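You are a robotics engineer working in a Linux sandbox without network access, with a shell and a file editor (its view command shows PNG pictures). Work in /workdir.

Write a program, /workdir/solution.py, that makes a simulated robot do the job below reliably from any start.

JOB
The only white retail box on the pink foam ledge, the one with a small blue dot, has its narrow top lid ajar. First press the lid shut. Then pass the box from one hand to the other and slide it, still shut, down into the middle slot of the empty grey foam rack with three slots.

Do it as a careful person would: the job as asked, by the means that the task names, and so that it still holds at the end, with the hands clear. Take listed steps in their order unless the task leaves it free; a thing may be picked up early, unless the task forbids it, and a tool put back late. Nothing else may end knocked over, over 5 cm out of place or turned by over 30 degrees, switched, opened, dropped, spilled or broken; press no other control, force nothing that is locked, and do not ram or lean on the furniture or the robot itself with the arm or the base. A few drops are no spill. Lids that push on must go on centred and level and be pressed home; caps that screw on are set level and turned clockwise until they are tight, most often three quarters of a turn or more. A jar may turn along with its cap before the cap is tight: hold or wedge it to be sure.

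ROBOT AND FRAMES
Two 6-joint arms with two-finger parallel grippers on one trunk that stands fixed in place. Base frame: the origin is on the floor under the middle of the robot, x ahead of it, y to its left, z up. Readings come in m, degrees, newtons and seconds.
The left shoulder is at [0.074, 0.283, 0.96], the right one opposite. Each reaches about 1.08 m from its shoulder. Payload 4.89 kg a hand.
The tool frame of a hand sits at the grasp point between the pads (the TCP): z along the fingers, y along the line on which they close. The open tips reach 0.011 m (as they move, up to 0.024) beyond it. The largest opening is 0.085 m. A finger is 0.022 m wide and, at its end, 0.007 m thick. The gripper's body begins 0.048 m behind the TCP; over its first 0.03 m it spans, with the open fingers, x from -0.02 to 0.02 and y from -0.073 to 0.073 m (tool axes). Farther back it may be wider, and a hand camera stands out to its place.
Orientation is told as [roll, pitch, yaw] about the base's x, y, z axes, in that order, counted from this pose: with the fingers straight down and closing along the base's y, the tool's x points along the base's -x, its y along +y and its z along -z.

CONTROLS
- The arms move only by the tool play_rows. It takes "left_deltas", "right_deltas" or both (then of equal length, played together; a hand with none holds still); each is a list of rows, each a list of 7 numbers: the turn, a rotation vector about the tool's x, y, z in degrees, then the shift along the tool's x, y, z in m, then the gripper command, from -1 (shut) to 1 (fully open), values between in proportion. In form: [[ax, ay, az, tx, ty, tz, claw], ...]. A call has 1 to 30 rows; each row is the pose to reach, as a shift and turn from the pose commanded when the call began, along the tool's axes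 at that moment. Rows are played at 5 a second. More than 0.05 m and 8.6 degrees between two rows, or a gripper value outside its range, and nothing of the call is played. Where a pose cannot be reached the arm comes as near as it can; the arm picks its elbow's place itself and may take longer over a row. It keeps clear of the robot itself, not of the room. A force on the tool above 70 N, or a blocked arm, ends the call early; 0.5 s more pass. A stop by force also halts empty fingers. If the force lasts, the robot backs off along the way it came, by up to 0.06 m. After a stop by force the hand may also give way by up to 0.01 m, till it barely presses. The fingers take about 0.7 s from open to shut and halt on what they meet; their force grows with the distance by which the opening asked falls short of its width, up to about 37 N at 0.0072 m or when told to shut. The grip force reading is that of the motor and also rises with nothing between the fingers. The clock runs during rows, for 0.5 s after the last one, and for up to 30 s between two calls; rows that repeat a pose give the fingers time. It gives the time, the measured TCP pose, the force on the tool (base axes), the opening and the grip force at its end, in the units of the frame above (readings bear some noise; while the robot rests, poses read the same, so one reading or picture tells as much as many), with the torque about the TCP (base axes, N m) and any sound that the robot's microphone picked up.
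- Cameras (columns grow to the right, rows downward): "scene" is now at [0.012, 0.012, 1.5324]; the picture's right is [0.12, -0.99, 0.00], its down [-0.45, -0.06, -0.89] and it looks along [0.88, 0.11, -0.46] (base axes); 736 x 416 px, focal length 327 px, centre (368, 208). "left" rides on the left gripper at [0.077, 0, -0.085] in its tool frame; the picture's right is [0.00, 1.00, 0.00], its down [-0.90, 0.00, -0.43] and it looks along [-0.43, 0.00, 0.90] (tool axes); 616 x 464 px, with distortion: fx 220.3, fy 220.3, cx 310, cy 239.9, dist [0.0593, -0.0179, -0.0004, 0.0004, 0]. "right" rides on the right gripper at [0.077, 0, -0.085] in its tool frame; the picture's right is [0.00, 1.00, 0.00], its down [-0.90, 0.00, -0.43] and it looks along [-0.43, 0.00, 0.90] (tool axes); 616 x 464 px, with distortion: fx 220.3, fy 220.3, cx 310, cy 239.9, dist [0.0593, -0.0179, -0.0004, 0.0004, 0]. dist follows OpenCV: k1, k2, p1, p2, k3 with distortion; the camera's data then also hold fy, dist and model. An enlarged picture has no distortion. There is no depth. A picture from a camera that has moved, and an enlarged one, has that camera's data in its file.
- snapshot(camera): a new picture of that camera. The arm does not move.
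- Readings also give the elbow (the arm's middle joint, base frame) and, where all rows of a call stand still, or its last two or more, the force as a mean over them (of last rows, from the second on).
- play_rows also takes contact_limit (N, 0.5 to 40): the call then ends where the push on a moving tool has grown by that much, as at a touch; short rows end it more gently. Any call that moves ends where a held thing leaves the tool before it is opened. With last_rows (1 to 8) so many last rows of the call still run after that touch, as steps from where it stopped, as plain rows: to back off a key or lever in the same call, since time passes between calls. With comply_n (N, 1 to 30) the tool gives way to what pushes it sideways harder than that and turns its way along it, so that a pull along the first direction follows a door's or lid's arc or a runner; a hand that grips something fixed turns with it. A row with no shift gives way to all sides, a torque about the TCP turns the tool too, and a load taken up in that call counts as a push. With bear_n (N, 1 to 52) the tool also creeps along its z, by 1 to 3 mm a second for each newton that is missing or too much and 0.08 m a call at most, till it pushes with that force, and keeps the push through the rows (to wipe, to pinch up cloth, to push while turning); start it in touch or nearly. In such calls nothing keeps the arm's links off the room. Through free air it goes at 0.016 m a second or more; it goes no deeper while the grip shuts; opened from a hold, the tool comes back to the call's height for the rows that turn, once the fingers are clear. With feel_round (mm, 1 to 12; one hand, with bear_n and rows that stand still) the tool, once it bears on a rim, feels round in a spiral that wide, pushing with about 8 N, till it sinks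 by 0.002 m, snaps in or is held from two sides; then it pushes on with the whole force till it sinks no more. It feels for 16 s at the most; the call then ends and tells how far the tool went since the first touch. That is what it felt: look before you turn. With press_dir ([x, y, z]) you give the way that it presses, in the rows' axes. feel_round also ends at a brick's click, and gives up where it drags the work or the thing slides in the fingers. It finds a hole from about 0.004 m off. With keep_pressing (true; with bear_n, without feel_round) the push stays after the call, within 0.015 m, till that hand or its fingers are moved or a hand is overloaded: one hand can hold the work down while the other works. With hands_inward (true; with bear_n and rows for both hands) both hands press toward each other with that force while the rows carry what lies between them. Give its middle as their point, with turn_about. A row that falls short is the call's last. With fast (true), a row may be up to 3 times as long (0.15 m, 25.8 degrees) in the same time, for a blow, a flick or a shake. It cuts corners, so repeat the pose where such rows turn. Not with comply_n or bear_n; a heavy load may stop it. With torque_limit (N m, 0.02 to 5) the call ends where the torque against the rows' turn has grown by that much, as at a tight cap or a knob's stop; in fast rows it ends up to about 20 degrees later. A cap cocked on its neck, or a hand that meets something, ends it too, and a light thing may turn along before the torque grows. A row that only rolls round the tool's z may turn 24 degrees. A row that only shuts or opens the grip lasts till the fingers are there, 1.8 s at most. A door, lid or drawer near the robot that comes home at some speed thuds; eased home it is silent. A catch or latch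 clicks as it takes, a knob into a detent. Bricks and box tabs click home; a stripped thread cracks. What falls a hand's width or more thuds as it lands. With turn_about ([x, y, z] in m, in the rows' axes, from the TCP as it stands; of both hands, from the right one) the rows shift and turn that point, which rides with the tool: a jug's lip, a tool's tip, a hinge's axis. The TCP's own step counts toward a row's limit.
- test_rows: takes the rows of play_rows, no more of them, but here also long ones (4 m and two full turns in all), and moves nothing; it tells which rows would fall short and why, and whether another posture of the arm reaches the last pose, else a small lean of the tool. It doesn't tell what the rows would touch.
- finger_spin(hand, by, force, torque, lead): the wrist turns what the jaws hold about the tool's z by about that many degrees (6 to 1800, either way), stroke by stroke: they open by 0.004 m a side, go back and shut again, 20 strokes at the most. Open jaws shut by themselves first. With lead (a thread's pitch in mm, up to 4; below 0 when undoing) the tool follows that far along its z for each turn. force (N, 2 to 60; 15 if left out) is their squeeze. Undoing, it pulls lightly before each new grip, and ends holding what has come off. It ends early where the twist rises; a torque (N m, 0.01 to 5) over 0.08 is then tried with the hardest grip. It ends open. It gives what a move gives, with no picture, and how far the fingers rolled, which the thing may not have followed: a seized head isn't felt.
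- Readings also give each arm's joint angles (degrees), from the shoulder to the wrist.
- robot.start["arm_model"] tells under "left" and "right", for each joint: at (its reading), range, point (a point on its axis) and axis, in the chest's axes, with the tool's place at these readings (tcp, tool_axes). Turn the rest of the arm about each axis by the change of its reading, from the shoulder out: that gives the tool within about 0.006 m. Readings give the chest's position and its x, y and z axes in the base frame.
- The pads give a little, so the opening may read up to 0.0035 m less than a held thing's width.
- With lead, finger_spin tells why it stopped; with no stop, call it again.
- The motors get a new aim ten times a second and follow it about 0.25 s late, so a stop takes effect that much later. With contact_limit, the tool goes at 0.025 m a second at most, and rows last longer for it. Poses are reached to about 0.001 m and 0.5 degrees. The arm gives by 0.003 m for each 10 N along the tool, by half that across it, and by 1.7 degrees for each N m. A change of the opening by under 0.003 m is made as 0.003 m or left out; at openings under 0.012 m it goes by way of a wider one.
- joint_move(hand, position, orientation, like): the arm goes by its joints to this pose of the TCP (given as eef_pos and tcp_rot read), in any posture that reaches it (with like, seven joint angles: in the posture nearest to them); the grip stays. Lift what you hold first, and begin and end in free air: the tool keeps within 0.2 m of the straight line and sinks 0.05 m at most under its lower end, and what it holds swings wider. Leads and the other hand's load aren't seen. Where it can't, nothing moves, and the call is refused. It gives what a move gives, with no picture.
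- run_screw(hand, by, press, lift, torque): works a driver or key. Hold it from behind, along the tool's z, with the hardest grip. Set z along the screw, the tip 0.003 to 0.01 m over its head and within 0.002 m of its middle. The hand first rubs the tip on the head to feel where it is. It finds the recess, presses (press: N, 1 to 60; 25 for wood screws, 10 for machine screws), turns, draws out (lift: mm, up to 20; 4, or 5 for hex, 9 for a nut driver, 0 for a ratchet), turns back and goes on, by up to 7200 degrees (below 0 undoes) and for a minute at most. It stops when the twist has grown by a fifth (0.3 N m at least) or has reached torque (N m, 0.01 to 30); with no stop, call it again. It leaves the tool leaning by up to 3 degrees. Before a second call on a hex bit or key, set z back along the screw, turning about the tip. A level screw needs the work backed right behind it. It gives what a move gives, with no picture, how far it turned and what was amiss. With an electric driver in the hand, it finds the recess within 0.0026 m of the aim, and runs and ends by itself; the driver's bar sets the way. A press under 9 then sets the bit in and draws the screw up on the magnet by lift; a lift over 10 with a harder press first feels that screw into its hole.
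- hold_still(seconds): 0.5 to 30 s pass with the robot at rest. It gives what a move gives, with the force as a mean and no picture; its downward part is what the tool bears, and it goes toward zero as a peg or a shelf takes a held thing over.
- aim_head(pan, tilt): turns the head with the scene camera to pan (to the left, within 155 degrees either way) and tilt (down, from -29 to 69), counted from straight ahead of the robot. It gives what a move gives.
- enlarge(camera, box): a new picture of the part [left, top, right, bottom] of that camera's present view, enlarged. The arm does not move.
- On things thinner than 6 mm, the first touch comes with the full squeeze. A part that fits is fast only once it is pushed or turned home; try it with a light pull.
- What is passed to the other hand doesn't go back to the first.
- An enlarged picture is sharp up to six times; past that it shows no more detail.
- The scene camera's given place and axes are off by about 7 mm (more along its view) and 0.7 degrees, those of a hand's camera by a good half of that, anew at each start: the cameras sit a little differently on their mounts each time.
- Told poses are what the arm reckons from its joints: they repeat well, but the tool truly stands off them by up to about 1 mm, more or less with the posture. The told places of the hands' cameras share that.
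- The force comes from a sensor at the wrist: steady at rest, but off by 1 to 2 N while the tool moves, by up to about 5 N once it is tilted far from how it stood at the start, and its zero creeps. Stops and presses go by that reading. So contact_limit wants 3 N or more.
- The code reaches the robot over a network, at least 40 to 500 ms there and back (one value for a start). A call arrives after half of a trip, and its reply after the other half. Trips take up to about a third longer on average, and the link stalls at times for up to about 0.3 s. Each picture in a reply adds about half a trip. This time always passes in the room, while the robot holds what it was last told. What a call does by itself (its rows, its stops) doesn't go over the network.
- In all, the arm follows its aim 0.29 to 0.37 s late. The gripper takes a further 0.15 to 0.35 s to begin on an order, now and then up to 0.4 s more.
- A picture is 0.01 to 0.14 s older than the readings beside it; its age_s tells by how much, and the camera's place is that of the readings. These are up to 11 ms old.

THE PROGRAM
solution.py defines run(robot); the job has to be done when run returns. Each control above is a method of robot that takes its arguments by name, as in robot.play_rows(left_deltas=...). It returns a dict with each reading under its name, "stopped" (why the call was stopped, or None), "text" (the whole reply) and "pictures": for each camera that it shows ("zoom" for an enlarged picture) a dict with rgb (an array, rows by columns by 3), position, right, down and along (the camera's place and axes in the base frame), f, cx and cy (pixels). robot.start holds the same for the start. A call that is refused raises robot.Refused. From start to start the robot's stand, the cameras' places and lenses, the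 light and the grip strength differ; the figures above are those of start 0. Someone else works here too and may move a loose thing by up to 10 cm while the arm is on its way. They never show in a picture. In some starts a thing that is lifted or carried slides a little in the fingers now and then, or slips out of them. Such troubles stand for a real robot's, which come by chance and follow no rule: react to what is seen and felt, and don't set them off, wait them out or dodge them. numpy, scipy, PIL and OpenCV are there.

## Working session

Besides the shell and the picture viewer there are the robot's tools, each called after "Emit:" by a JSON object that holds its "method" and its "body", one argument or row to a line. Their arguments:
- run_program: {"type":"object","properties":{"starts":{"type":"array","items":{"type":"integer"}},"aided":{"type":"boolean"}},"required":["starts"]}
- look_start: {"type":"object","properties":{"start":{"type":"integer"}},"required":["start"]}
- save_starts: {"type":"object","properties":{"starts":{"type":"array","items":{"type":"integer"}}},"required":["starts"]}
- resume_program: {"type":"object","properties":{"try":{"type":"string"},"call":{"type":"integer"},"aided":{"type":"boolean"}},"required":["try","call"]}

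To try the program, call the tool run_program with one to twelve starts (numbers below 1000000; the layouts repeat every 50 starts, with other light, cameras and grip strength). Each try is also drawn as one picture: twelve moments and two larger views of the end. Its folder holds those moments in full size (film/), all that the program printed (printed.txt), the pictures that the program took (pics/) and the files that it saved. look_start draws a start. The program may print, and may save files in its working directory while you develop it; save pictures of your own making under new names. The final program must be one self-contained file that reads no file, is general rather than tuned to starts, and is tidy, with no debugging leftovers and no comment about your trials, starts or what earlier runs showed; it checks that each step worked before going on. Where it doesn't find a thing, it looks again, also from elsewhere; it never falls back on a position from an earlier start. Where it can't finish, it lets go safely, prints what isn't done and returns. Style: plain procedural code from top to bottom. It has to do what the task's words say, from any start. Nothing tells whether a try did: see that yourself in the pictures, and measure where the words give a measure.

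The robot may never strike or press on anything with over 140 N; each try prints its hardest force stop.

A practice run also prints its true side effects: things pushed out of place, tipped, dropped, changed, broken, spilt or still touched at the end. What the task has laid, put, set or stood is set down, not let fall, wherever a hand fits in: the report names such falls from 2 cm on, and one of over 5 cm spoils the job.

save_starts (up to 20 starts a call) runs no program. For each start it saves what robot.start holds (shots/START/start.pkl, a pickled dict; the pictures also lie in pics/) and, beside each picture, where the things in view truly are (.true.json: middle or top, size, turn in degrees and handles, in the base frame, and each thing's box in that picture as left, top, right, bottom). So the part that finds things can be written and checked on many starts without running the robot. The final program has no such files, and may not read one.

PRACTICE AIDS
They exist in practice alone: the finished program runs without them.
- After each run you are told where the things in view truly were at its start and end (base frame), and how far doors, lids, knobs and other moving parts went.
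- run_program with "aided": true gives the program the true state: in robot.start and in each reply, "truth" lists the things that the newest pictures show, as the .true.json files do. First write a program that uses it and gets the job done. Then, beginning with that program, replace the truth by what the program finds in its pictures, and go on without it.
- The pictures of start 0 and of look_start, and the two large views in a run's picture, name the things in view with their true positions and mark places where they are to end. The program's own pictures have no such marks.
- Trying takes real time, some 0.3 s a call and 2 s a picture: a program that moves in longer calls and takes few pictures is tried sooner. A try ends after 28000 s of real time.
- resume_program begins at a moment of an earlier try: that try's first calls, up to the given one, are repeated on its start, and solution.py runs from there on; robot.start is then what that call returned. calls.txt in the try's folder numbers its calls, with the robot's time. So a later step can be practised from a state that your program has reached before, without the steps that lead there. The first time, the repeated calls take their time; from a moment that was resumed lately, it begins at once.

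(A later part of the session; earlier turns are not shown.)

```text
truly, at the start (base frame, m): blue-dot retail box lid middle [0.857, 0.158, 0.88], turned to 23.3 degrees (shut 0.0, open 110.0); blue-dot retail box middle [0.856, 0.158, 0.812], turned -72.0 degrees; middle rack slot top [0.865, -0.1, 0.762], turned -90.0 degrees; grey tape ball middle [0.828, -0.289, 0.755], turned -90.0 degrees; yellow film scrap middle [0.802, -0.425, 0.765], turned -90.0 degrees; foam box rack middle [0.866, -0.1, 0.775], turned -90.0 degrees; blue-dot retail box tuck tab middle [0.846, 0.155, 0.878], turned to 103.0 degrees (shut 90.0, open 22.0); yellow film scrap middle [0.797, -0.507, 0.767], turned -90.0 degrees
truly, at the end (base frame, m): blue-dot retail box lid middle [0.876, -0.1, 0.887], turned to 0.3 degrees (shut 0.0, open 110.0); blue-dot retail box middle [0.87, -0.099, 0.824], turned -90.0 degrees; middle rack slot top [0.865, -0.1, 0.762], turned -90.0 degrees; blue-dot retail box right dust flap middle [0.875, -0.172, 0.886], turned to 1.1 degrees (shut 0.0, open 90.0); blue-dot retail box tuck tab middle [0.865, -0.099, 0.882], turned to 90.5 degrees (shut 90.0, open 22.0); foam box rack middle [0.866, -0.1, 0.775], turned -90.0 degrees; grey tape ball middle [0.828, -0.289, 0.755], turned -90.0 degrees; backing strip hank middle [1.019, -0.018, 0.801], turned -90.0 degrees; first foam jig middle [1.136, -0.176, 0.812], turned -90.0 degrees; pink-dot retail box tuck tab middle [1.118, 0.094, 0.802], turned to 16.0 degrees (shut 90.0, open 22.0); yellow film scrap middle [0.802, -0.425, 0.765], turned -90.0 degrees; pink-dot retail box lid middle [1.135, 0.094, 0.799], turned to 84.4 degrees (shut 0.0, open 110.0); pink-dot retail box left dust flap middle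 [1.137, 0.014, 0.809], turned to 80.0 degrees (shut 0.0, open 90.0); first green pallet middle [1.131, -0.017, 0.794], slid to -0.0 (shut 0.0, open 0.343); pink-dot retail box right dust flap middle [1.14, 0.174, 0.809], turned to 80.0 degrees (shut 0.0, open 90.0); mobile phone middle [0.856, 0.358, 0.754], turned -89.0 degrees
truly, parts that move: blue-dot retail box lid turns from 0 (shut) to 110 (open) degrees: 23.3 at the start, -0 to 23.3 on the way, 0.3 at the end; blue-dot retail box tuck tab turns from 90 (shut) to 22 (open) degrees: 103 at the start, 87.9 to 103 on the way, 90.5 at the end; pink-dot retail box tuck tab turns from 90 (shut) to 22 (open) degrees: 16 at the start, 16 to 16 on the way, 16 at the end; pink-dot retail box lid turns from 0 (shut) to 110 (open) degrees: 84.4 at the start, 84.4 to 84.4 on the way, 84.4 at the end; first green pallet slides from 0 (shut) to 343 (open) mm: -0 at the start, -0 to -0 on the way, -0 at the end; blue-dot retail box right dust flap turns from 0 (shut) to 90 (open) degrees: 1.1 at the start, 1.1 to 1.1 on the way, 1.1 at the end; pink-dot retail box left dust flap turns from 0 (shut) to 90 (open) degrees: 80 at the start, 80 to 80 on the way, 80 at the end; pink-dot retail box right dust flap turns from 0 (shut) to 90 (open) degrees: 80 at the start, 80 to 80 on the way, 80 at the end
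    T [0.863, -0.07, 0.884] -91.0 1 lid -0.0 [0.863, -0.069, 0.947] rack [0.866, -0.1, 0.775] -90.0
32.7 pre right [0.8647, -0.1507, 0.9906] [0.2, -34.9, 89.9] F [-1.2, 0.3, 0.2] M [-0.08, -0.12, -0.1] w 0.06 0.1 None []
      T [0.863, -0.07, 0.884] -90.0 1 lid -0.0 [0.863, -0.069, 0.947] rack [0.866, -0.1, 0.775] -90.0
35.0 in right [0.8633, -0.1053, 0.9274] [0.2, -34.9, 89.8] F [-0.9, 0.1, 0.5] M [-0.07, -0.09, -0.08] w 0.0604 0.1 None []
36.5 grip right [0.863, -0.1055, 0.9275] [-0.1, -34.9, 90.0] F [-1.0, -0.2, 0.5] M [-0.08, 0.0, -0.05] w 0.0232 14.3 None []
36.5  left [0.8638, -0.0147, 0.9078] [-0.8, 60.2, 89.2] F [1.4, 2.7, 0.3] M [-0.05, 0.01, -0.14] w 0.0249 19.5 None []
      T [0.864, -0.07, 0.884] -90.0 1 lid 0.3 [0.864, -0.069, 0.947] rack [0.866, -0.1, 0.775] -90.0
38.4 grip left [0.8639, -0.0146, 0.9079] [-0.8, 60.2, 89.1] F [1.0, 2.1, 1.0] M [-0.05, 0.05, -0.11] w 0.0604 0.0 None []
38.4  right [0.8631, -0.1053, 0.9274] [-0.2, -34.8, 90.1] F [-0.9, 0.2, 0.5] M [-0.1, -0.07, -0.08] w 0.0236 14.9 None []
40.2 back left [0.864, 0.072, 0.9575] [-0.8, 60.2, 89.2] F [1.2, 1.7, 1.1] M [0.0, 0.07, -0.13] w 0.0604 0.1 None []
      T [0.864, -0.069, 0.884] -90.0 1 lid 0.6 [0.864, -0.069, 0.947] rack [0.866, -0.1, 0.775] -90.0
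42.2 hover right [0.8754, -0.1349, 0.9028] [5.0, -35.1, 87.1] F [-1.0, 0.7, 0.2] M [-0.15, -0.08, -0.08] w 0.0236 14.7 None []
43.2 hover right [0.8752, -0.1349, 0.9031] [5.0, -35.1, 87.1] F [-1.2, 0.0, 0.3] M [-0.07, -0.11, -0.1] w 0.0236 14.9 None []
      T [0.872, -0.099, 0.86] -90.0 3 lid 0.5 [0.877, -0.099, 0.923] rack [0.866, -0.1, 0.775] -90.0
46.6 down right [0.8722, -0.1352, 0.8676] [5.0, -35.2, 87.1] F [-0.8, 0.3, 1.3] M [0.11, -0.08, -0.12] w 0.0236 14.9 stopped in row 11 (right hand): the force on the tool changed by as much as was asked; the commanded pose now lies on the row's line, as far along as the tool got ["stopped in row 11 (right hand): the force on the tool changed by as much as was asked; the commanded pose now lies on the row's line, as far along as the tool got"]
      T [0.87, -0.099, 0.825] -90.0 4 lid 0.5 [0.874, -0.099, 0.888] rack [0.866, -0.1, 0.775] -90.0
48.4 grip right [0.8722, -0.1351, 0.8677] [4.9, -34.7, 87.1] F [-0.8, 0.3, 0.3] M [-0.09, -0.06, -0.07] w 0.06 0.1 None []
50.2 back right [0.8781, -0.1926, 0.9498] [4.9, -34.7, 87.1] F [-1.1, 0.0, -0.1] M [-0.02, -0.1, -0.1] w 0.06 0.1 None []
      T [0.87, -0.099, 0.824] -90.0 4 lid 0.3 [0.876, -0.1, 0.887] rack [0.866, -0.1, 0.775] -90.0

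start 4: the program ran to its end; ended at 58 s after 38 calls; force stops 0; side effects: none; picture: runs/006_start4/film.png
truly, at the start (base frame, m): blue-dot retail box lid middle [0.907, 0.158, 0.88], turned to 23.3 degrees (shut 0.0, open 110.0); blue-dot retail box middle [0.906, 0.158, 0.812], turned -72.0 degrees; middle rack slot top [0.915, -0.1, 0.762], turned -90.0 degrees; blue-dot retail box tuck tab middle [0.896, 0.155, 0.878], turned to 103.0 degrees (shut 90.0, open 22.0); mobile phone middle [0.906, 0.358, 0.754], turned -89.0 degrees
truly, at the end (base frame, m): blue-dot retail box lid middle [0.925, -0.099, 0.889], turned to 9.2 degrees (shut 0.0, open 110.0); blue-dot retail box middle [0.919, -0.099, 0.824], turned -90.0 degrees; middle rack slot top [0.915, -0.1, 0.762], turned -90.0 degrees; blue-dot retail box right dust flap middle [0.925, -0.172, 0.887], turned to 5.5 degrees (shut 0.0, open 90.0); foam box rack middle [0.916, -0.1, 0.775], turned -90.0 degrees; white backing scrap middle [1.056, 0.089, 0.799], turned -90.0 degrees; backing strip hank middle [1.069, -0.018, 0.801], turned -90.0 degrees; first foam jig middle [1.186, -0.176, 0.812], turned -90.0 degrees; pink-dot retail box tuck tab middle [1.168, 0.094, 0.802], turned to 16.0 degrees (shut 90.0, open 22.0); pink-dot retail box lid middle [1.185, 0.094, 0.799], turned to 84.4 degrees (shut 0.0, open 110.0); pink-dot retail box left dust flap middle [1.187, 0.014, 0.809], turned to 80.0 degrees (shut 0.0, open 90.0); first green pallet middle [1.181, -0.017, 0.794], slid to -0.0 (shut 0.0, open 0.343); pink-dot retail box right dust flap middle [1.19, 0.174, 0.809], turned to 80.0 degrees (shut 0.0, open 90.0); mobile phone middle [0.906, 0.358, 0.754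], turned -89.0 degrees; pink-dot retail box middle [1.26, 0.093, 0.81], turned 89.0 degrees; second green pallet middle [1.181, -0.441, 0.794], slid to 0.0 (shut 0.0, open 0.343)
truly, parts that move: blue-dot retail box lid turns from 0 (shut) to 110 (open) degrees: 23.3 at the start, -0 to 23.3 on the way, 9.2 at the end; blue-dot retail box tuck tab turns from 90 (shut) to 22 (open) degrees: 103 at the start, 87.9 to 110.1 on the way, 104.1 at the end; pink-dot retail box tuck tab turns from 90 (shut) to 22 (open) degrees: 16 at the start, 16 to 16 on the way, 16 at the end; pink-dot retail box lid turns from 0 (shut) to 110 (open) degrees: 84.4 at the start, 84.4 to 84.4 on the way, 84.4 at the end; first green pallet slides from 0 (shut) to 343 (open) mm: -0 at the start, -0 to -0 on the way, -0 at the end; blue-dot retail box right dust flap turns from 0 (shut) to 90 (open) degrees: 5.5 at the start, 5.5 to 5.5 on the way, 5.5 at the end; pink-dot retail box left dust flap turns from 0 (shut) to 90 (open) degrees: 80 at the start, 80 to 80 on the way, 80 at the end; pink-dot retail box right dust flap turns from 0 (shut) to 90 (open) degrees: 80 at the start, 80 to 80 on the way, 80 at the end
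, -0.07, 0.883] -90.0 0 lid 5.4 [0.915, -0.07, 0.947] rack [0.916, -0.1, 0.775] -90.0
37.2 pre right [0.9146, -0.1507, 0.9911] [-0.1, -35.1, 90.3] F [-1.3, -0.9, 0.2] M [0.09, -0.15, -0.08] w 0.0605 0.1 None []
      T [0.915, -0.07, 0.883] -90.0 0 lid 7.4 [0.916, -0.07, 0.948] rack [0.916, -0.1, 0.775] -90.0
39.9 in right [0.9153, -0.1055, 0.9256] [0.1, -35.1, 89.6] F [-0.9, -1.9, -0.3] M [0.25, -0.09, -0.05] w 0.06 0.1 None []
41.6 grip right [0.9152, -0.1054, 0.9257] [0.2, -35.1, 89.7] F [-1.3, -1.9, 0.5] M [0.19, -0.04, 0.01] w 0.0233 29.1 None []
41.6  left [0.9144, -0.0154, 0.9071] [-0.3, 59.8, 89.8] F [-0.2, 5.2, -4.7] M [-0.71, -0.07, 0.02] w 0.0216 29.6 None []
      T [0.915, -0.07, 0.883] -90.0 0 lid 8.8 [0.915, -0.07, 0.948] rack [0.916, -0.1, 0.775] -90.0
43.9 grip left [0.9144, -0.0154, 0.9071] [-0.3, 59.8, 89.8] F [0.0, 5.4, -3.6] M [-0.8, 0.02, -0.01] w 0.0607 0.1 None []
43.9  right [0.9154, -0.1053, 0.9255] [0.1, -35.0, 89.6] F [-1.3, -1.6, -0.1] M [0.18, -0.14, -0.08] w 0.0233 29.0 None []
45.9 back left [0.9143, 0.0715, 0.9573] [-0.4, 59.9, 89.8] F [0.0, 4.2, -4.2] M [-0.8, 0.02, -0.04] w 0.0607 0.0 None []
      T [0.915, -0.07, 0.883] -90.0 0 lid 8.9 [0.916, -0.07, 0.948] rack [0.916, -0.1, 0.775] -90.0
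48.1 hover right [0.9246, -0.1344, 0.9029] [4.8, -34.6, 87.5] F [-1.2, -0.9, -0.3] M [0.1, -0.12, -0.08] w 0.0233 28.9 None []
49.3 hover right [0.9249, -0.1355, 0.9039] [4.8, -35.0, 87.0] F [-1.0, -0.8, 0.4] M [0.04, -0.1, -0.07] w 0.0233 29.6 None []
      T [0.922, -0.1, 0.861] -90.0 4 lid 9.0 [0.927, -0.101, 0.926] rack [0.916, -0.1, 0.775] -90.0
53.1 down right [0.922, -0.1345, 0.8673] [4.9, -34.7, 87.2] F [-1.2, -1.3, 1.3] M [0.14, -0.12, -0.03] w 0.0233 29.7 stopped in row 11 (right hand): the force on the tool changed by as much as was asked; the commanded pose now lies on the row's line, as far along as the tool got ["stopped in row 11 (right hand): the force on the tool changed by as much as was asked; the commanded pose now lies on the row's line, as far along as the tool got"]
      T [0.918, -0.099, 0.825] -90.0 4 lid 8.9 [0.924, -0.099, 0.889] rack [0.916, -0.1, 0.775] -90.0
55.4 grip right [0.922, -0.1346, 0.8673] [5.0, -35.2, 87.2] F [-0.9, -1.7, -0.1] M [0.23, -0.09, -0.07] w 0.0605 0.1 None []
57.6 back right [0.9282, -0.1923, 0.9485] [5.0, -35.2, 87.2] F [-0.7, -0.6, -0.6] M [0.13, -0.05, -0.05] w 0.0605 0.0 None []
      T [0.919, -0.099, 0.824] -90.0 4 lid 9.2 [0.925, -0.099, 0.889] rack [0.916, -0.1, 0.775] -90.0

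start 5: the program ran to its end; ended at 55 s after 38 calls; force stops 0; side effects: box broken; picture: runs/006_start5/film.png
truly, at the start (base frame, m): blue-dot retail box lid middle [0.857, 0.208, 0.88], turned to 23.3 degrees (shut 0.0, open 110.0); blue-dot retail box middle [0.856, 0.208, 0.812], turned -72.0 degrees; middle rack slot top [0.865, -0.05, 0.762], turned -90.0 degrees; blue-dot retail box tuck tab middle [0.846, 0.205, 0.878], turned to 103.0 degrees (shut 90.0, open 22.0); grey tape ball middle [0.828, -0.239, 0.755], turned -90.0 degrees; foam box rack middle [0.866, -0.05, 0.775], turned -90.0 degrees; mobile phone middle [0.856, 0.408, 0.754], turned -89.0 degrees; yellow film scrap middle [0.802, -0.375, 0.765], turned -90.0 degrees
truly, at the end (base frame, m): blue-dot retail box lid middle [0.877, -0.07, 0.903], turned to 15.5 degrees (shut 0.0, open 110.0); blue-dot retail box middle [0.87, -0.058, 0.838], turned -89.0 degrees; middle rack slot top [0.865, -0.05, 0.762], turned -90.0 degrees; blue-dot retail box right dust flap middle [0.876, -0.141, 0.887], turned to 8.9 degrees (shut 0.0, open 90.0); blue-dot retail box tuck tab middle [0.866, -0.07, 0.9], turned to 110.6 degrees (shut 90.0, open 22.0); white backing scrap middle [1.006, 0.139, 0.799], turned -90.0 degrees; foam box rack middle [0.866, -0.05, 0.775], turned -90.0 degrees; backing strip hank middle [1.019, 0.032, 0.801], turned -90.0 degrees; grey tape ball middle [0.828, -0.239, 0.755], turned -90.0 degrees; white backing scrap middle [1.014, -0.308, 0.8], turned -90.0 degrees; white backing scrap middle [0.996, -0.342, 0.799], turned -90.0 degrees; pink-dot retail box tuck tab middle [1.118, 0.144, 0.802], turned to 16.0 degrees (shut 90.0, open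 22.0); first foam jig middle [1.136, -0.126, 0.812], turned -90.0 degrees; pink-dot retail box lid middle [1.135, 0.144, 0.799], turned to 84.4 degrees (shut 0.0, open 110.0); pink-dot retail box left dust flap middle [1.137, 0.064, 0.809], turned to 80.0 degrees (shut 0.0, open 90.0); first green pallet middle [1.131, 0.033, 0.794], slid to -0.0 (shut 0.0, open 0.343)
truly, parts that move: blue-dot retail box lid turns from 0 (shut) to 110 (open) degrees: 23.3 at the start, -0 to 23.3 on the way, 15.5 at the end; blue-dot retail box tuck tab turns from 90 (shut) to 22 (open) degrees: 103 at the start, 87.9 to 122.4 on the way, 110.6 at the end; pink-dot retail box tuck tab turns from 90 (shut) to 22 (open) degrees: 16 at the start, 16 to 16 on the way, 16 at the end; pink-dot retail box lid turns from 0 (shut) to 110 (open) degrees: 84.4 at the start, 84.4 to 84.4 on the way, 84.4 at the end; pink-dot retail box left dust flap turns from 0 (shut) to 90 (open) degrees: 80 at the start, 80 to 80 on the way, 80 at the end; first green pallet slides from 0 (shut) to 343 (open) mm: -0 at the start, -0 to -0 on the way, -0 at the end; blue-dot retail box right dust flap turns from 0 (shut) to 90 (open) degrees: 8.9 at the start, 8.9 to 8.9 on the way, 8.9 at the end
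   T [0.865, -0.02, 0.883] -90.0 0 lid 10.4 [0.866, -0.02, 0.949] rack [0.866, -0.05, 0.775] -90.0
35.2 pre right [0.8647, -0.101, 0.9904] [-0.1, -34.9, 90.0] F [0.4, 0.6, -0.3] M [-0.01, 0.03, 0.03] w 0.0603 0.0 None []
      T [0.865, -0.02, 0.884] -90.0 0 lid 12.1 [0.866, -0.02, 0.95] rack [0.866, -0.05, 0.775] -90.0
37.7 in right [0.865, -0.0547, 0.9275] [-0.1, -34.9, 90.0] F [0.7, 0.6, -0.6] M [0.04, 0.07, 0.05] w 0.0603 0.1 None []
39.6 grip right [0.8653, -0.0548, 0.9274] [-0.1, -34.9, 89.9] F [1.7, 0.5, -0.5] M [0.04, -0.02, -0.03] w 0.0226 40.3 None []
39.6  left [0.8648, 0.0352, 0.9084] [-0.4, 60.1, 89.7] F [2.9, 1.9, -0.2] M [0.03, 0.23, -0.57] w 0.02 40.9 None []
      T [0.865, -0.02, 0.884] -90.0 0 lid 13.4 [0.866, -0.02, 0.95] rack [0.866, -0.05, 0.775] -90.0
42.5 grip left [0.8649, 0.0353, 0.9085] [-0.4, 60.0, 89.7] F [4.2, 1.8, 0.6] M [-0.02, 0.21, -0.48] w 0.0603 0.1 None []
42.5  right [0.865, -0.0547, 0.9272] [-0.1, -34.9, 90.0] F [0.7, 0.6, -0.6] M [0.0, 0.06, 0.06] w 0.0226 39.5 None []
44.4 back left [0.8645, 0.1219, 0.9583] [-0.5, 60.1, 89.7] F [4.2, 1.1, 1.0] M [0.08, 0.2, -0.47] w 0.0603 0.1 None []
      T [0.864, -0.02, 0.884] -90.0 0 lid 13.5 [0.865, -0.02, 0.949] rack [0.866, -0.05, 0.775] -90.0
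46.8 hover right [0.8749, -0.0851, 0.9033] [4.7, -34.9, 87.2] F [-0.1, 0.9, 0.3] M [-0.12, -0.02, -0.01] w 0.0226 40.3 None []
47.9 hover right [0.8749, -0.0853, 0.9032] [5.3, -35.2, 87.3] F [-0.4, 1.6, 0.6] M [-0.22, -0.06, -0.02] w 0.0226 40.0 None []
      T [0.87, -0.05, 0.859] -89.0 4 lid 13.6 [0.877, -0.05, 0.925] rack [0.866, -0.05, 0.775] -90.0
50.2 down right [0.8743, -0.0856, 0.8949] [5.2, -35.5, 87.2] F [-0.1, 0.1, 1.6] M [0.18, -0.01, -0.03] w 0.0226 40.4 stopped in row 6 (right hand): the force on the tool changed by as much as was asked; the commanded pose now lies on the row's line, as far along as the tool got ["stopped in row 6 (right hand): the force on the tool changed by as much as was asked; the commanded pose now lies on the row's line, as far along as the tool got"]
      T [0.87, -0.05, 0.852] -89.0 4 lid 13.8 [0.876, -0.051, 0.918] rack [0.866, -0.05, 0.775] -90.0
52.3 grip right [0.874, -0.0852, 0.8942] [5.3, -35.2, 87.1] F [-0.7, 0.9, -0.2] M [-0.04, -0.1, -0.06] w 0.0603 0.0 None []
54.5 back right [0.8802, -0.1431, 0.9755] [5.3, -35.2, 87.1] F [-0.6, 1.3, -0.2] M [-0.08, -0.08, -0.05] w 0.0603 0.1 None []
      T [0.87, -0.058, 0.838] -89.0 12 lid 15.5 [0.877, -0.07, 0.903] rack [0.866, -0.05, 0.775] -90.0

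start 6: the program ran to its end; ended at 66 s after 38 calls; force stops 0; side effects: none; picture: runs/006_start6/film.png
truly, at the start (base frame, m): blue-dot retail box lid middle [0.807, 0.158, 0.88], turned to 23.3 degrees (shut 0.0, open 110.0); blue-dot retail box middle [0.806, 0.158, 0.812], turned -72.0 degrees; middle rack slot top [0.815, -0.1, 0.762], turned -90.0 degrees; blue-dot retail box left dust flap middle [0.783, 0.227, 0.876], turned to 13.4 degrees (shut 0.0, open 90.0); blue-dot retail box tuck tab middle [0.796, 0.155, 0.878], turned to 103.0 degrees (shut 90.0, open 22.0); mobile phone middle [0.806, 0.358, 0.754], turned -89.0 degrees; foam box rack middle [0.816, -0.1, 0.775], turned -90.0 degrees; grey tape ball middle [0.778, -0.289, 0.755], turned -90.0 degrees; yellow film scrap middle [0.752, -0.425, 0.765], turned -90.0 degrees; backing strip hank middle [0.969, -0.018, 0.801], turned -90.0 degrees
truly, at the end (base frame, m): blue-dot retail box lid middle [0.826, -0.101, 0.887], turned to -0.0 degrees (shut 0.0, open 110.0); blue-dot retail box middle [0.82, -0.101, 0.824], turned -90.0 degrees; middle rack slot top [0.815, -0.1, 0.762], turned -90.0 degrees; blue-dot retail box right dust flap middle [0.826, -0.173, 0.886], turned to 0.9 degrees (shut 0.0, open 90.0); blue-dot retail box tuck tab middle [0.814, -0.101, 0.882], turned to 89.9 degrees (shut 90.0, open 22.0); blue-dot retail box left dust flap middle [0.825, -0.028, 0.886], turned to 0.9 degrees (shut 0.0, open 90.0); foam box rack middle [0.816, -0.1, 0.775], turned -90.0 degrees; white backing scrap middle [0.956, 0.089, 0.799], turned -90.0 degrees; grey tape ball middle [0.778, -0.289, 0.755], turned -90.0 degrees; backing strip hank middle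 [0.969, -0.018, 0.801], turned -90.0 degrees; first foam jig middle [1.086, -0.176, 0.812], turned -90.0 degrees; pink-dot retail box tuck tab middle [1.068, 0.094, 0.802], turned to 16.0 degrees (shut 90.0, open 22.0); pink-dot retail box lid middle [1.085, 0.094, 0.799], turned to 84.4 degrees (shut 0.0, open 110.0); pink-dot retail box left dust flap middle [1.087, 0.014, 0.809], turned to 80.0 degrees (shut 0.0, open 90.0); first green pallet middle [1.081, -0.017, 0.794], slid to -0.0 (shut 0.0, open 0.343); pink-dot retail box right dust flap middle [1.09, 0.174, 0.809], turned to 80.0 degrees (shut 0.0, open 90.0)
truly, parts that move: blue-dot retail box lid turns from 0 (shut) to 110 (open) degrees: 23.3 at the start, -0 to 23.3 on the way, -0 at the end; blue-dot retail box left dust flap turns from 0 (shut) to 90 (open) degrees: 13.4 at the start, 0.8 to 13.4 on the way, 0.9 at the end; blue-dot retail box tuck tab turns from 90 (shut) to 22 (open) degrees: 103 at the start, 87.9 to 103 on the way, 89.9 at the end; pink-dot retail box tuck tab turns from 90 (shut) to 22 (open) degrees: 16 at the start, 16 to 16 on the way, 16 at the end; pink-dot retail box right dust flap turns from 0 (shut) to 90 (open) degrees: 80 at the start, 80 to 80 on the way, 80 at the end; pink-dot retail box lid turns from 0 (shut) to 110 (open) degrees: 84.4 at the start, 84.4 to 84.4 on the way, 84.4 at the end; pink-dot retail box left dust flap turns from 0 (shut) to 90 (open) degrees: 80 at the start, 80 to 80 on the way, 80 at the end; first green pallet slides from 0 (shut) to 343 (open) mm: -0 at the start, -0 to -0 on the way, -0 at the end
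 -90.0 1 lid -0.0 [0.815, -0.069, 0.945] rack [0.816, -0.1, 0.775] -90.0
42.0 pre right [0.8143, -0.1511, 0.9914] [0.1, -34.8, 90.0] F [-2.0, -0.7, -0.9] M [0.16, -0.25, -0.09] w 0.0603 0.0 None []
      T [0.815, -0.069, 0.882] -90.0 1 lid -0.0 [0.815, -0.069, 0.945] rack [0.816, -0.1, 0.775] -90.0
45.0 in right [0.8157, -0.1037, 0.9243] [0.3, -35.2, 89.8] F [-1.1, -1.1, -1.4] M [0.29, -0.14, -0.01] w 0.0603 0.1 None []
47.5 grip right [0.8155, -0.104, 0.9245] [-0.2, -35.2, 90.3] F [-1.8, -0.8, -1.6] M [0.26, -0.14, 0.01] w 0.0241 15.1 None []
47.5  left [0.8145, -0.0146, 0.9075] [-0.6, 59.9, 89.4] F [-0.8, 0.7, -1.3] M [0.07, -0.11, 0.14] w 0.0248 19.3 None []
      T [0.815, -0.069, 0.882] -90.0 1 lid 0.0 [0.815, -0.069, 0.945] rack [0.816, -0.1, 0.775] -90.0
50.1 grip left [0.8145, -0.0146, 0.9074] [0.4, 60.0, 90.3] F [-0.9, 0.2, -0.5] M [0.01, -0.05, 0.1] w 0.0603 0.0 None []
50.1  right [0.8156, -0.1039, 0.9243] [-0.3, -35.2, 90.2] F [-1.3, -1.1, -1.3] M [0.22, -0.17, -0.05] w 0.0241 16.0 None []
52.2 back left [0.815, 0.0718, 0.9574] [0.4, 60.0, 90.3] F [-1.3, 0.0, -0.9] M [-0.02, -0.08, 0.13] w 0.0603 0.1 None []
      T [0.815, -0.069, 0.882] -90.0 1 lid -0.0 [0.815, -0.069, 0.945] rack [0.816, -0.1, 0.775] -90.0
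54.8 hover right [0.825, -0.1349, 0.9041] [4.7, -34.8, 87.4] F [-1.7, -0.7, -1.1] M [0.16, -0.19, -0.07] w 0.0241 16.0 None []
56.1 hover right [0.8248, -0.1348, 0.9026] [5.3, -35.0, 86.6] F [-1.4, -0.8, -1.5] M [0.18, -0.19, -0.03] w 0.0241 15.5 None []
      T [0.822, -0.1, 0.86] -90.0 4 lid -0.0 [0.827, -0.1, 0.923] rack [0.816, -0.1, 0.775] -90.0
60.1 down right [0.8221, -0.1353, 0.8669] [4.6, -35.0, 87.5] F [-0.7, -1.2, -1.0] M [0.23, -0.14, -0.03] w 0.0241 16.0 stopped in row 11 (right hand): the force on the tool changed by as much as was asked; the commanded pose now lies on the row's line, as far along as the tool got ["stopped in row 11 (right hand): the force on the tool changed by as much as was asked; the commanded pose now lies on the row's line, as far along as the tool got"]
      T [0.819, -0.101, 0.825] -90.0 3 lid -0.0 [0.824, -0.101, 0.888] rack [0.816, -0.1, 0.775] -90.0
62.8 grip right [0.8221, -0.1353, 0.867] [4.7, -35.0, 87.5] F [-1.0, -0.9, -1.3] M [0.23, -0.12, -0.01] w 0.0607 0.0 None []
64.8 back right [0.8275, -0.1925, 0.9489] [4.7, -35.0, 87.5] F [-1.3, -0.6, -2.1] M [0.26, -0.15, -0.03] w 0.0607 0.2 None []
      T [0.82, -0.101, 0.824] -90.0 4 lid -0.0 [0.826, -0.101, 0.887] rack [0.816, -0.1, 0.775] -90.0

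start 7: the program ran to its end; ended at 45 s after 38 calls; force stops 0; side effects: box broken; picture: runs/006_start7/film.png
truly, at the start (base frame, m): blue-dot retail box lid middle [0.857, 0.158, 0.88], turned to 23.3 degrees (shut 0.0, open 110.0); blue-dot retail box middle [0.856, 0.158, 0.812], turned -72.0 degrees; middle rack slot top [0.865, -0.1, 0.762], turned -90.0 degrees; blue-dot retail box tuck tab middle [0.846, 0.155, 0.878], turned to 103.0 degrees (shut 90.0, open 22.0); mobile phone middle [0.856, 0.358, 0.754], turned -89.0 degrees; foam box rack middle [0.866, -0.1, 0.775], turned -90.0 degrees; grey tape ball middle [0.828, -0.289, 0.755], turned -90.0 degrees; yellow film scrap middle [0.802, -0.425, 0.765], turned -90.0 degrees
truly, at the end (base frame, m): blue-dot retail box lid middle [0.877, -0.119, 0.904], turned to 18.5 degrees (shut 0.0, open 110.0); blue-dot retail box middle [0.87, -0.107, 0.839], turned -90.0 degrees; middle rack slot top [0.865, -0.1, 0.762], turned -90.0 degrees; blue-dot retail box right dust flap middle [0.875, -0.19, 0.887], turned to 10.6 degrees (shut 0.0, open 90.0); blue-dot retail box tuck tab middle [0.867, -0.119, 0.902], turned to 114.0 degrees (shut 90.0, open 22.0); white backing scrap middle [1.006, 0.089, 0.799], turned -90.0 degrees; foam box rack middle [0.866, -0.1, 0.775], turned -90.0 degrees; backing strip hank middle [1.019, -0.018, 0.801], turned -90.0 degrees; grey tape ball middle [0.828, -0.289, 0.755], turned -90.0 degrees; white backing scrap middle [1.014, -0.358, 0.8], turned -90.0 degrees; pink-dot retail box tuck tab middle [1.118, 0.094, 0.802], turned to 16.0 degrees (shut 90.0, open 22.0); first foam jig middle [1.136, -0.176, 0.812], turned -90.0 degrees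; pink-dot retail box lid middle [1.135, 0.094, 0.799], turned to 84.4 degrees (shut 0.0, open 110.0); pink-dot retail box left dust flap middle [1.137, 0.014, 0.809], turned to 80.0 degrees (shut 0.0, open 90.0); first green pallet middle [1.131, -0.017, 0.794], slid to -0.0 (shut 0.0, open 0.343); pink-dot retail box right dust flap middle [1.14, 0.174, 0.809], turned to 80.0 degrees (shut 0.0, open 90.0)
truly, parts that move: blue-dot retail box lid turns from 0 (shut) to 110 (open) degrees: 23.3 at the start, -0 to 23.3 on the way, 18.5 at the end; blue-dot retail box tuck tab turns from 90 (shut) to 22 (open) degrees: 103 at the start, 87.9 to 124.1 on the way, 114 at the end; pink-dot retail box tuck tab turns from 90 (shut) to 22 (open) degrees: 16 at the start, 16 to 16 on the way, 16 at the end; pink-dot retail box right dust flap turns from 0 (shut) to 90 (open) degrees: 80 at the start, 80 to 80 on the way, 80 at the end; pink-dot retail box lid turns from 0 (shut) to 110 (open) degrees: 84.4 at the start, 84.4 to 84.4 on the way, 84.4 at the end; pink-dot retail box left dust flap turns from 0 (shut) to 90 (open) degrees: 80 at the start, 80 to 80 on the way, 80 at the end; first green pallet slides from 0 (shut) to 343 (open) mm: -0 at the start, -0 to -0 on the way, -0 at the end; blue-dot retail box right dust flap turns from 0 (shut) to 90 (open) degrees: 10.6 at the start, 10.6 to 10.6 on the way, 10.6 at the end
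40.6 None []
      T [0.865, -0.07, 0.883] -90.0 0 lid 11.5 [0.866, -0.071, 0.949] rack [0.866, -0.1, 0.775] -90.0
30.1 pre right [0.8649, -0.1508, 0.9914] [-0.1, -35.2, 90.0] F [0.0, -0.8, -0.6] M [0.12, -0.02, 0.04] w 0.0604 0.1 None []
      T [0.865, -0.07, 0.883] -90.0 0 lid 13.2 [0.866, -0.071, 0.949] rack [0.866, -0.1, 0.775] -90.0
32.2 in right [0.8652, -0.1053, 0.9252] [0.0, -34.7, 89.9] F [0.1, -0.7, 0.0] M [0.07, 0.02, 0.04] w 0.0604 0.0 None []
33.9 grip right [0.865, -0.1055, 0.9251] [-0.1, -34.7, 89.7] F [1.0, -0.3, 0.3] M [0.08, -0.06, -0.13] w 0.0232 39.7 None []
33.9  left [0.8647, -0.0151, 0.9073] [-0.3, 59.9, 89.8] F [1.6, 0.9, 0.5] M [0.18, 0.26, -0.33] w 0.0188 40.1 None []
      T [0.864, -0.07, 0.883] -90.0 0 lid 14.3 [0.865, -0.071, 0.949] rack [0.866, -0.1, 0.775] -90.0
35.5 grip left [0.8648, -0.0151, 0.9076] [-0.3, 59.8, 89.7] F [2.9, 0.6, 1.6] M [0.15, 0.24, -0.37] w 0.06 0.1 None []
35.5  right [0.8647, -0.1053, 0.9251] [0.1, -34.7, 89.8] F [-0.1, 0.0, 0.1] M [-0.05, -0.01, 0.03] w 0.0232 39.0 None []
37.2 back left [0.8646, 0.0717, 0.9575] [-0.3, 59.9, 89.8] F [3.5, 0.5, 1.4] M [0.1, 0.27, -0.46] w 0.06 0.0 None []
      T [0.864, -0.07, 0.883] -90.0 0 lid 14.6 [0.865, -0.07, 0.949] rack [0.866, -0.1, 0.775] -90.0
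38.9 hover right [0.8752, -0.135, 0.903] [4.9, -35.1, 87.6] F [0.2, -0.3, 0.2] M [-0.02, 0.06, 0.05] w 0.0232 39.3 None []
39.8 hover right [0.8751, -0.1354, 0.9037] [4.9, -35.1, 87.1] F [0.2, -0.6, 0.2] M [0.01, 0.05, 0.04] w 0.0232 39.0 None []
      T [0.871, -0.099, 0.862] -90.0 4 lid 14.8 [0.877, -0.1, 0.928] rack [0.866, -0.1, 0.775] -90.0
41.7 down right [0.8738, -0.1356, 0.8923] [4.7, -35.6, 87.0] F [0.7, -1.5, 1.6] M [0.19, 0.05, 0.03] w 0.0228 39.5 stopped in row 6 (right hand): the force on the tool changed by as much as was asked; the commanded pose now lies on the row's line, as far along as the tool got ["stopped in row 6 (right hand): the force on the tool changed by as much as was asked; the commanded pose now lies on the row's line, as far along as the tool got"]
      T [0.87, -0.099, 0.851] -90.0 5 lid 14.8 [0.876, -0.101, 0.917] rack [0.866, -0.1, 0.775] -90.0
43.3 grip right [0.8739, -0.1349, 0.8915] [4.7, -34.8, 87.0] F [0.6, -1.0, 0.0] M [0.11, 0.09, 0.06] w 0.06 0.1 None []
45.2 back right [0.879, -0.1919, 0.9734] [4.7, -34.8, 87.0] F [0.3, -0.4, -0.2] M [0.06, 0.05, 0.01] w 0.06 0.0 None []
      T [0.87, -0.107, 0.839] -90.0 12 lid 18.5 [0.877, -0.119, 0.904] rack [0.866, -0.1, 0.775] -90.0

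start 8: the program ran to its end; ended at 54 s after 38 calls; force stops 0; side effects: box broken; picture: runs/006_start8/film.png
truly, at the start (base frame, m): blue-dot retail box lid middle [0.907, 0.158, 0.88], turned to 23.3 degrees (shut 0.0, open 110.0); blue-dot retail box middle [0.906, 0.158, 0.812], turned -72.0 degrees; middle rack slot top [0.915, -0.1, 0.762], turned -90.0 degrees; grey tape ball middle [0.878, -0.289, 0.755], turned -90.0 degrees; foam box rack middle [0.916, -0.1, 0.775], turned -90.0 degrees; yellow film scrap middle [0.852, -0.425, 0.765], turned -90.0 degrees; blue-dot retail box tuck tab middle [0.896, 0.155, 0.878], turned to 103.0 degrees (shut 90.0, open 22.0)
truly, at the end (base frame, m): blue-dot retail box lid middle [0.927, -0.12, 0.904], turned to 20.9 degrees (shut 0.0, open 110.0); blue-dot retail box middle [0.92, -0.108, 0.838], turned -90.0 degrees; middle rack slot top [0.915, -0.1, 0.762], turned -90.0 degrees; blue-dot retail box right dust flap middle [0.926, -0.191, 0.887], turned to 11.9 degrees (shut 0.0, open 90.0); blue-dot retail box tuck tab middle [0.917, -0.12, 0.902], turned to 116.1 degrees (shut 90.0, open 22.0); white backing scrap middle [1.056, 0.089, 0.799], turned -90.0 degrees; foam box rack middle [0.916, -0.1, 0.775], turned -90.0 degrees; backing strip hank middle [1.069, -0.018, 0.801], turned -90.0 degrees; grey tape ball middle [0.878, -0.289, 0.755], turned -90.0 degrees; white backing scrap middle [1.046, -0.392, 0.799], turned -90.0 degrees; pink-dot retail box tuck tab middle [1.168, 0.094, 0.802], turned to 16.0 degrees (shut 90.0, open 22.0); first foam jig middle [1.186, -0.176, 0.812], turned -90.0 degrees; pink-dot retail box lid middle [1.185, 0.094, 0.799], turned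 to 84.4 degrees (shut 0.0, open 110.0); pink-dot retail box left dust flap middle [1.187, 0.014, 0.809], turned to 80.0 degrees (shut 0.0, open 90.0); yellow film scrap middle [0.852, -0.425, 0.765], turned -90.0 degrees; first green pallet middle [1.181, -0.017, 0.794], slid to -0.0 (shut 0.0, open 0.343)
truly, parts that move: blue-dot retail box lid turns from 0 (shut) to 110 (open) degrees: 23.3 at the start, -0 to 23.3 on the way, 20.9 at the end; blue-dot retail box tuck tab turns from 90 (shut) to 22 (open) degrees: 103 at the start, 87.9 to 122.9 on the way, 116.1 at the end; pink-dot retail box tuck tab turns from 90 (shut) to 22 (open) degrees: 16 at the start, 16 to 16 on the way, 16 at the end; pink-dot retail box lid turns from 0 (shut) to 110 (open) degrees: 84.4 at the start, 84.4 to 84.4 on the way, 84.4 at the end; pink-dot retail box left dust flap turns from 0 (shut) to 90 (open) degrees: 80 at the start, 80 to 80 on the way, 80 at the end; first green pallet slides from 0 (shut) to 343 (open) mm: -0 at the start, -0 to -0 on the way, -0 at the end; blue-dot retail box right dust flap turns from 0 (shut) to 90 (open) degrees: 11.9 at the start, 11.9 to 11.9 on the way, 11.9 at the end

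      T [0.913, -0.071, 0.884] -91.0 0 lid 11.7 [0.915, -0.071, 0.949] rack [0.916, -0.1, 0.775] -90.0
35.3 pre right [0.915, -0.1505, 0.9917] [-0.1, -34.9, 90.0] F [-0.3, -0.4, 1.4] M [-0.06, -0.06, 0.06] w 0.0604 0.0 None []
      T [0.913, -0.071, 0.884] -91.0 0 lid 14.2 [0.915, -0.071, 0.95] rack [0.916, -0.1, 0.775] -90.0
37.8 in right [0.9132, -0.1062, 0.9261] [-0.1, -34.9, 89.9] F [0.0, -0.8, 1.5] M [-0.03, -0.02, 0.04] w 0.06 0.1 None []
39.9 grip right [0.9136, -0.1062, 0.9264] [-0.2, -34.9, 89.7] F [0.8, -0.7, 1.3] M [-0.04, -0.14, -0.13] w 0.0232 33.2 None []
39.9  left [0.9142, -0.0155, 0.9074] [0.3, 59.9, 90.0] F [-1.9, -0.3, -0.4] M [0.08, -0.03, 0.11] w 0.0212 34.0 None []
      T [0.913, -0.071, 0.884] -91.0 0 lid 15.9 [0.915, -0.071, 0.95] rack [0.916, -0.1, 0.775] -90.0
42.0 grip left [0.9142, -0.0155, 0.9073] [0.3, 59.9, 90.0] F [-0.3, -0.6, 0.3] M [0.05, -0.04, 0.1] w 0.0604 0.1 None []
42.0  right [0.9132, -0.1061, 0.926] [-0.1, -34.9, 89.9] F [0.2, -0.8, 0.9] M [0.01, 0.0, 0.07] w 0.0232 32.9 None []
44.1 back left [0.9146, 0.071, 0.9574] [0.3, 60.0, 90.1] F [-0.4, -0.6, 0.2] M [0.04, -0.05, 0.12] w 0.0604 0.0 None []
      T [0.912, -0.07, 0.883] -90.0 0 lid 16.5 [0.913, -0.07, 0.95] rack [0.916, -0.1, 0.775] -90.0
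46.2 hover right [0.9242, -0.1351, 0.903] [5.0, -34.8, 87.2] F [-0.5, -0.3, 1.3] M [-0.06, -0.07, 0.05] w 0.0228 32.9 None []
47.3 hover right [0.9251, -0.1349, 0.9029] [5.0, -34.8, 87.3] F [-0.1, -0.3, 1.5] M [-0.1, -0.03, 0.07] w 0.0228 33.9 None []
      T [0.92, -0.099, 0.86] -89.0 4 lid 16.9 [0.927, -0.099, 0.926] rack [0.916, -0.1, 0.775] -90.0
49.5 down right [0.9247, -0.1361, 0.8949] [5.0, -35.5, 87.2] F [0.5, -1.8, 4.2] M [0.11, 0.02, 0.1] w 0.0228 33.0 stopped in row 5 (right hand): the force on the tool changed by as much as was asked; the commanded pose now lies on the row's line, as far along as the tool got ["stopped in row 5 (right hand): the force on the tool changed by as much as was asked; the commanded pose now lies on the row's line, as far along as the tool got"]
      T [0.92, -0.1, 0.853] -89.0 5 lid 17.0 [0.926, -0.101, 0.919] rack [0.916, -0.1, 0.775] -90.0
51.6 grip right [0.9247, -0.135, 0.8938] [4.9, -35.1, 87.3] F [-0.3, -0.9, 1.6] M [0.03, -0.04, 0.03] w 0.06 0.1 None []
53.5 back right [0.9304, -0.1931, 0.9752] [4.9, -35.1, 87.3] F [-0.3, -0.2, 1.4] M [-0.06, -0.04, 0.05] w 0.06 0.0 None []
      T [0.92, -0.108, 0.838] -90.0 11 lid 20.7 [0.927, -0.12, 0.904] rack [0.916, -0.1, 0.775] -90.0

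start 9: the program ran to its end; ended at 54 s after 38 calls; force stops 0; side effects: none; picture: runs/006_start9/film.png
truly, at the start (base frame, m): blue-dot retail box lid middle [0.857, 0.208, 0.88], turned to 23.3 degrees (shut 0.0, open 110.0); blue-dot retail box middle [0.856, 0.208, 0.812], turned -72.0 degrees; middle rack slot top [0.865, -0.05, 0.762], turned -90.0 degrees; blue-dot retail box tuck tab middle [0.846, 0.205, 0.878], turned to 103.0 degrees (shut 90.0, open 22.0)
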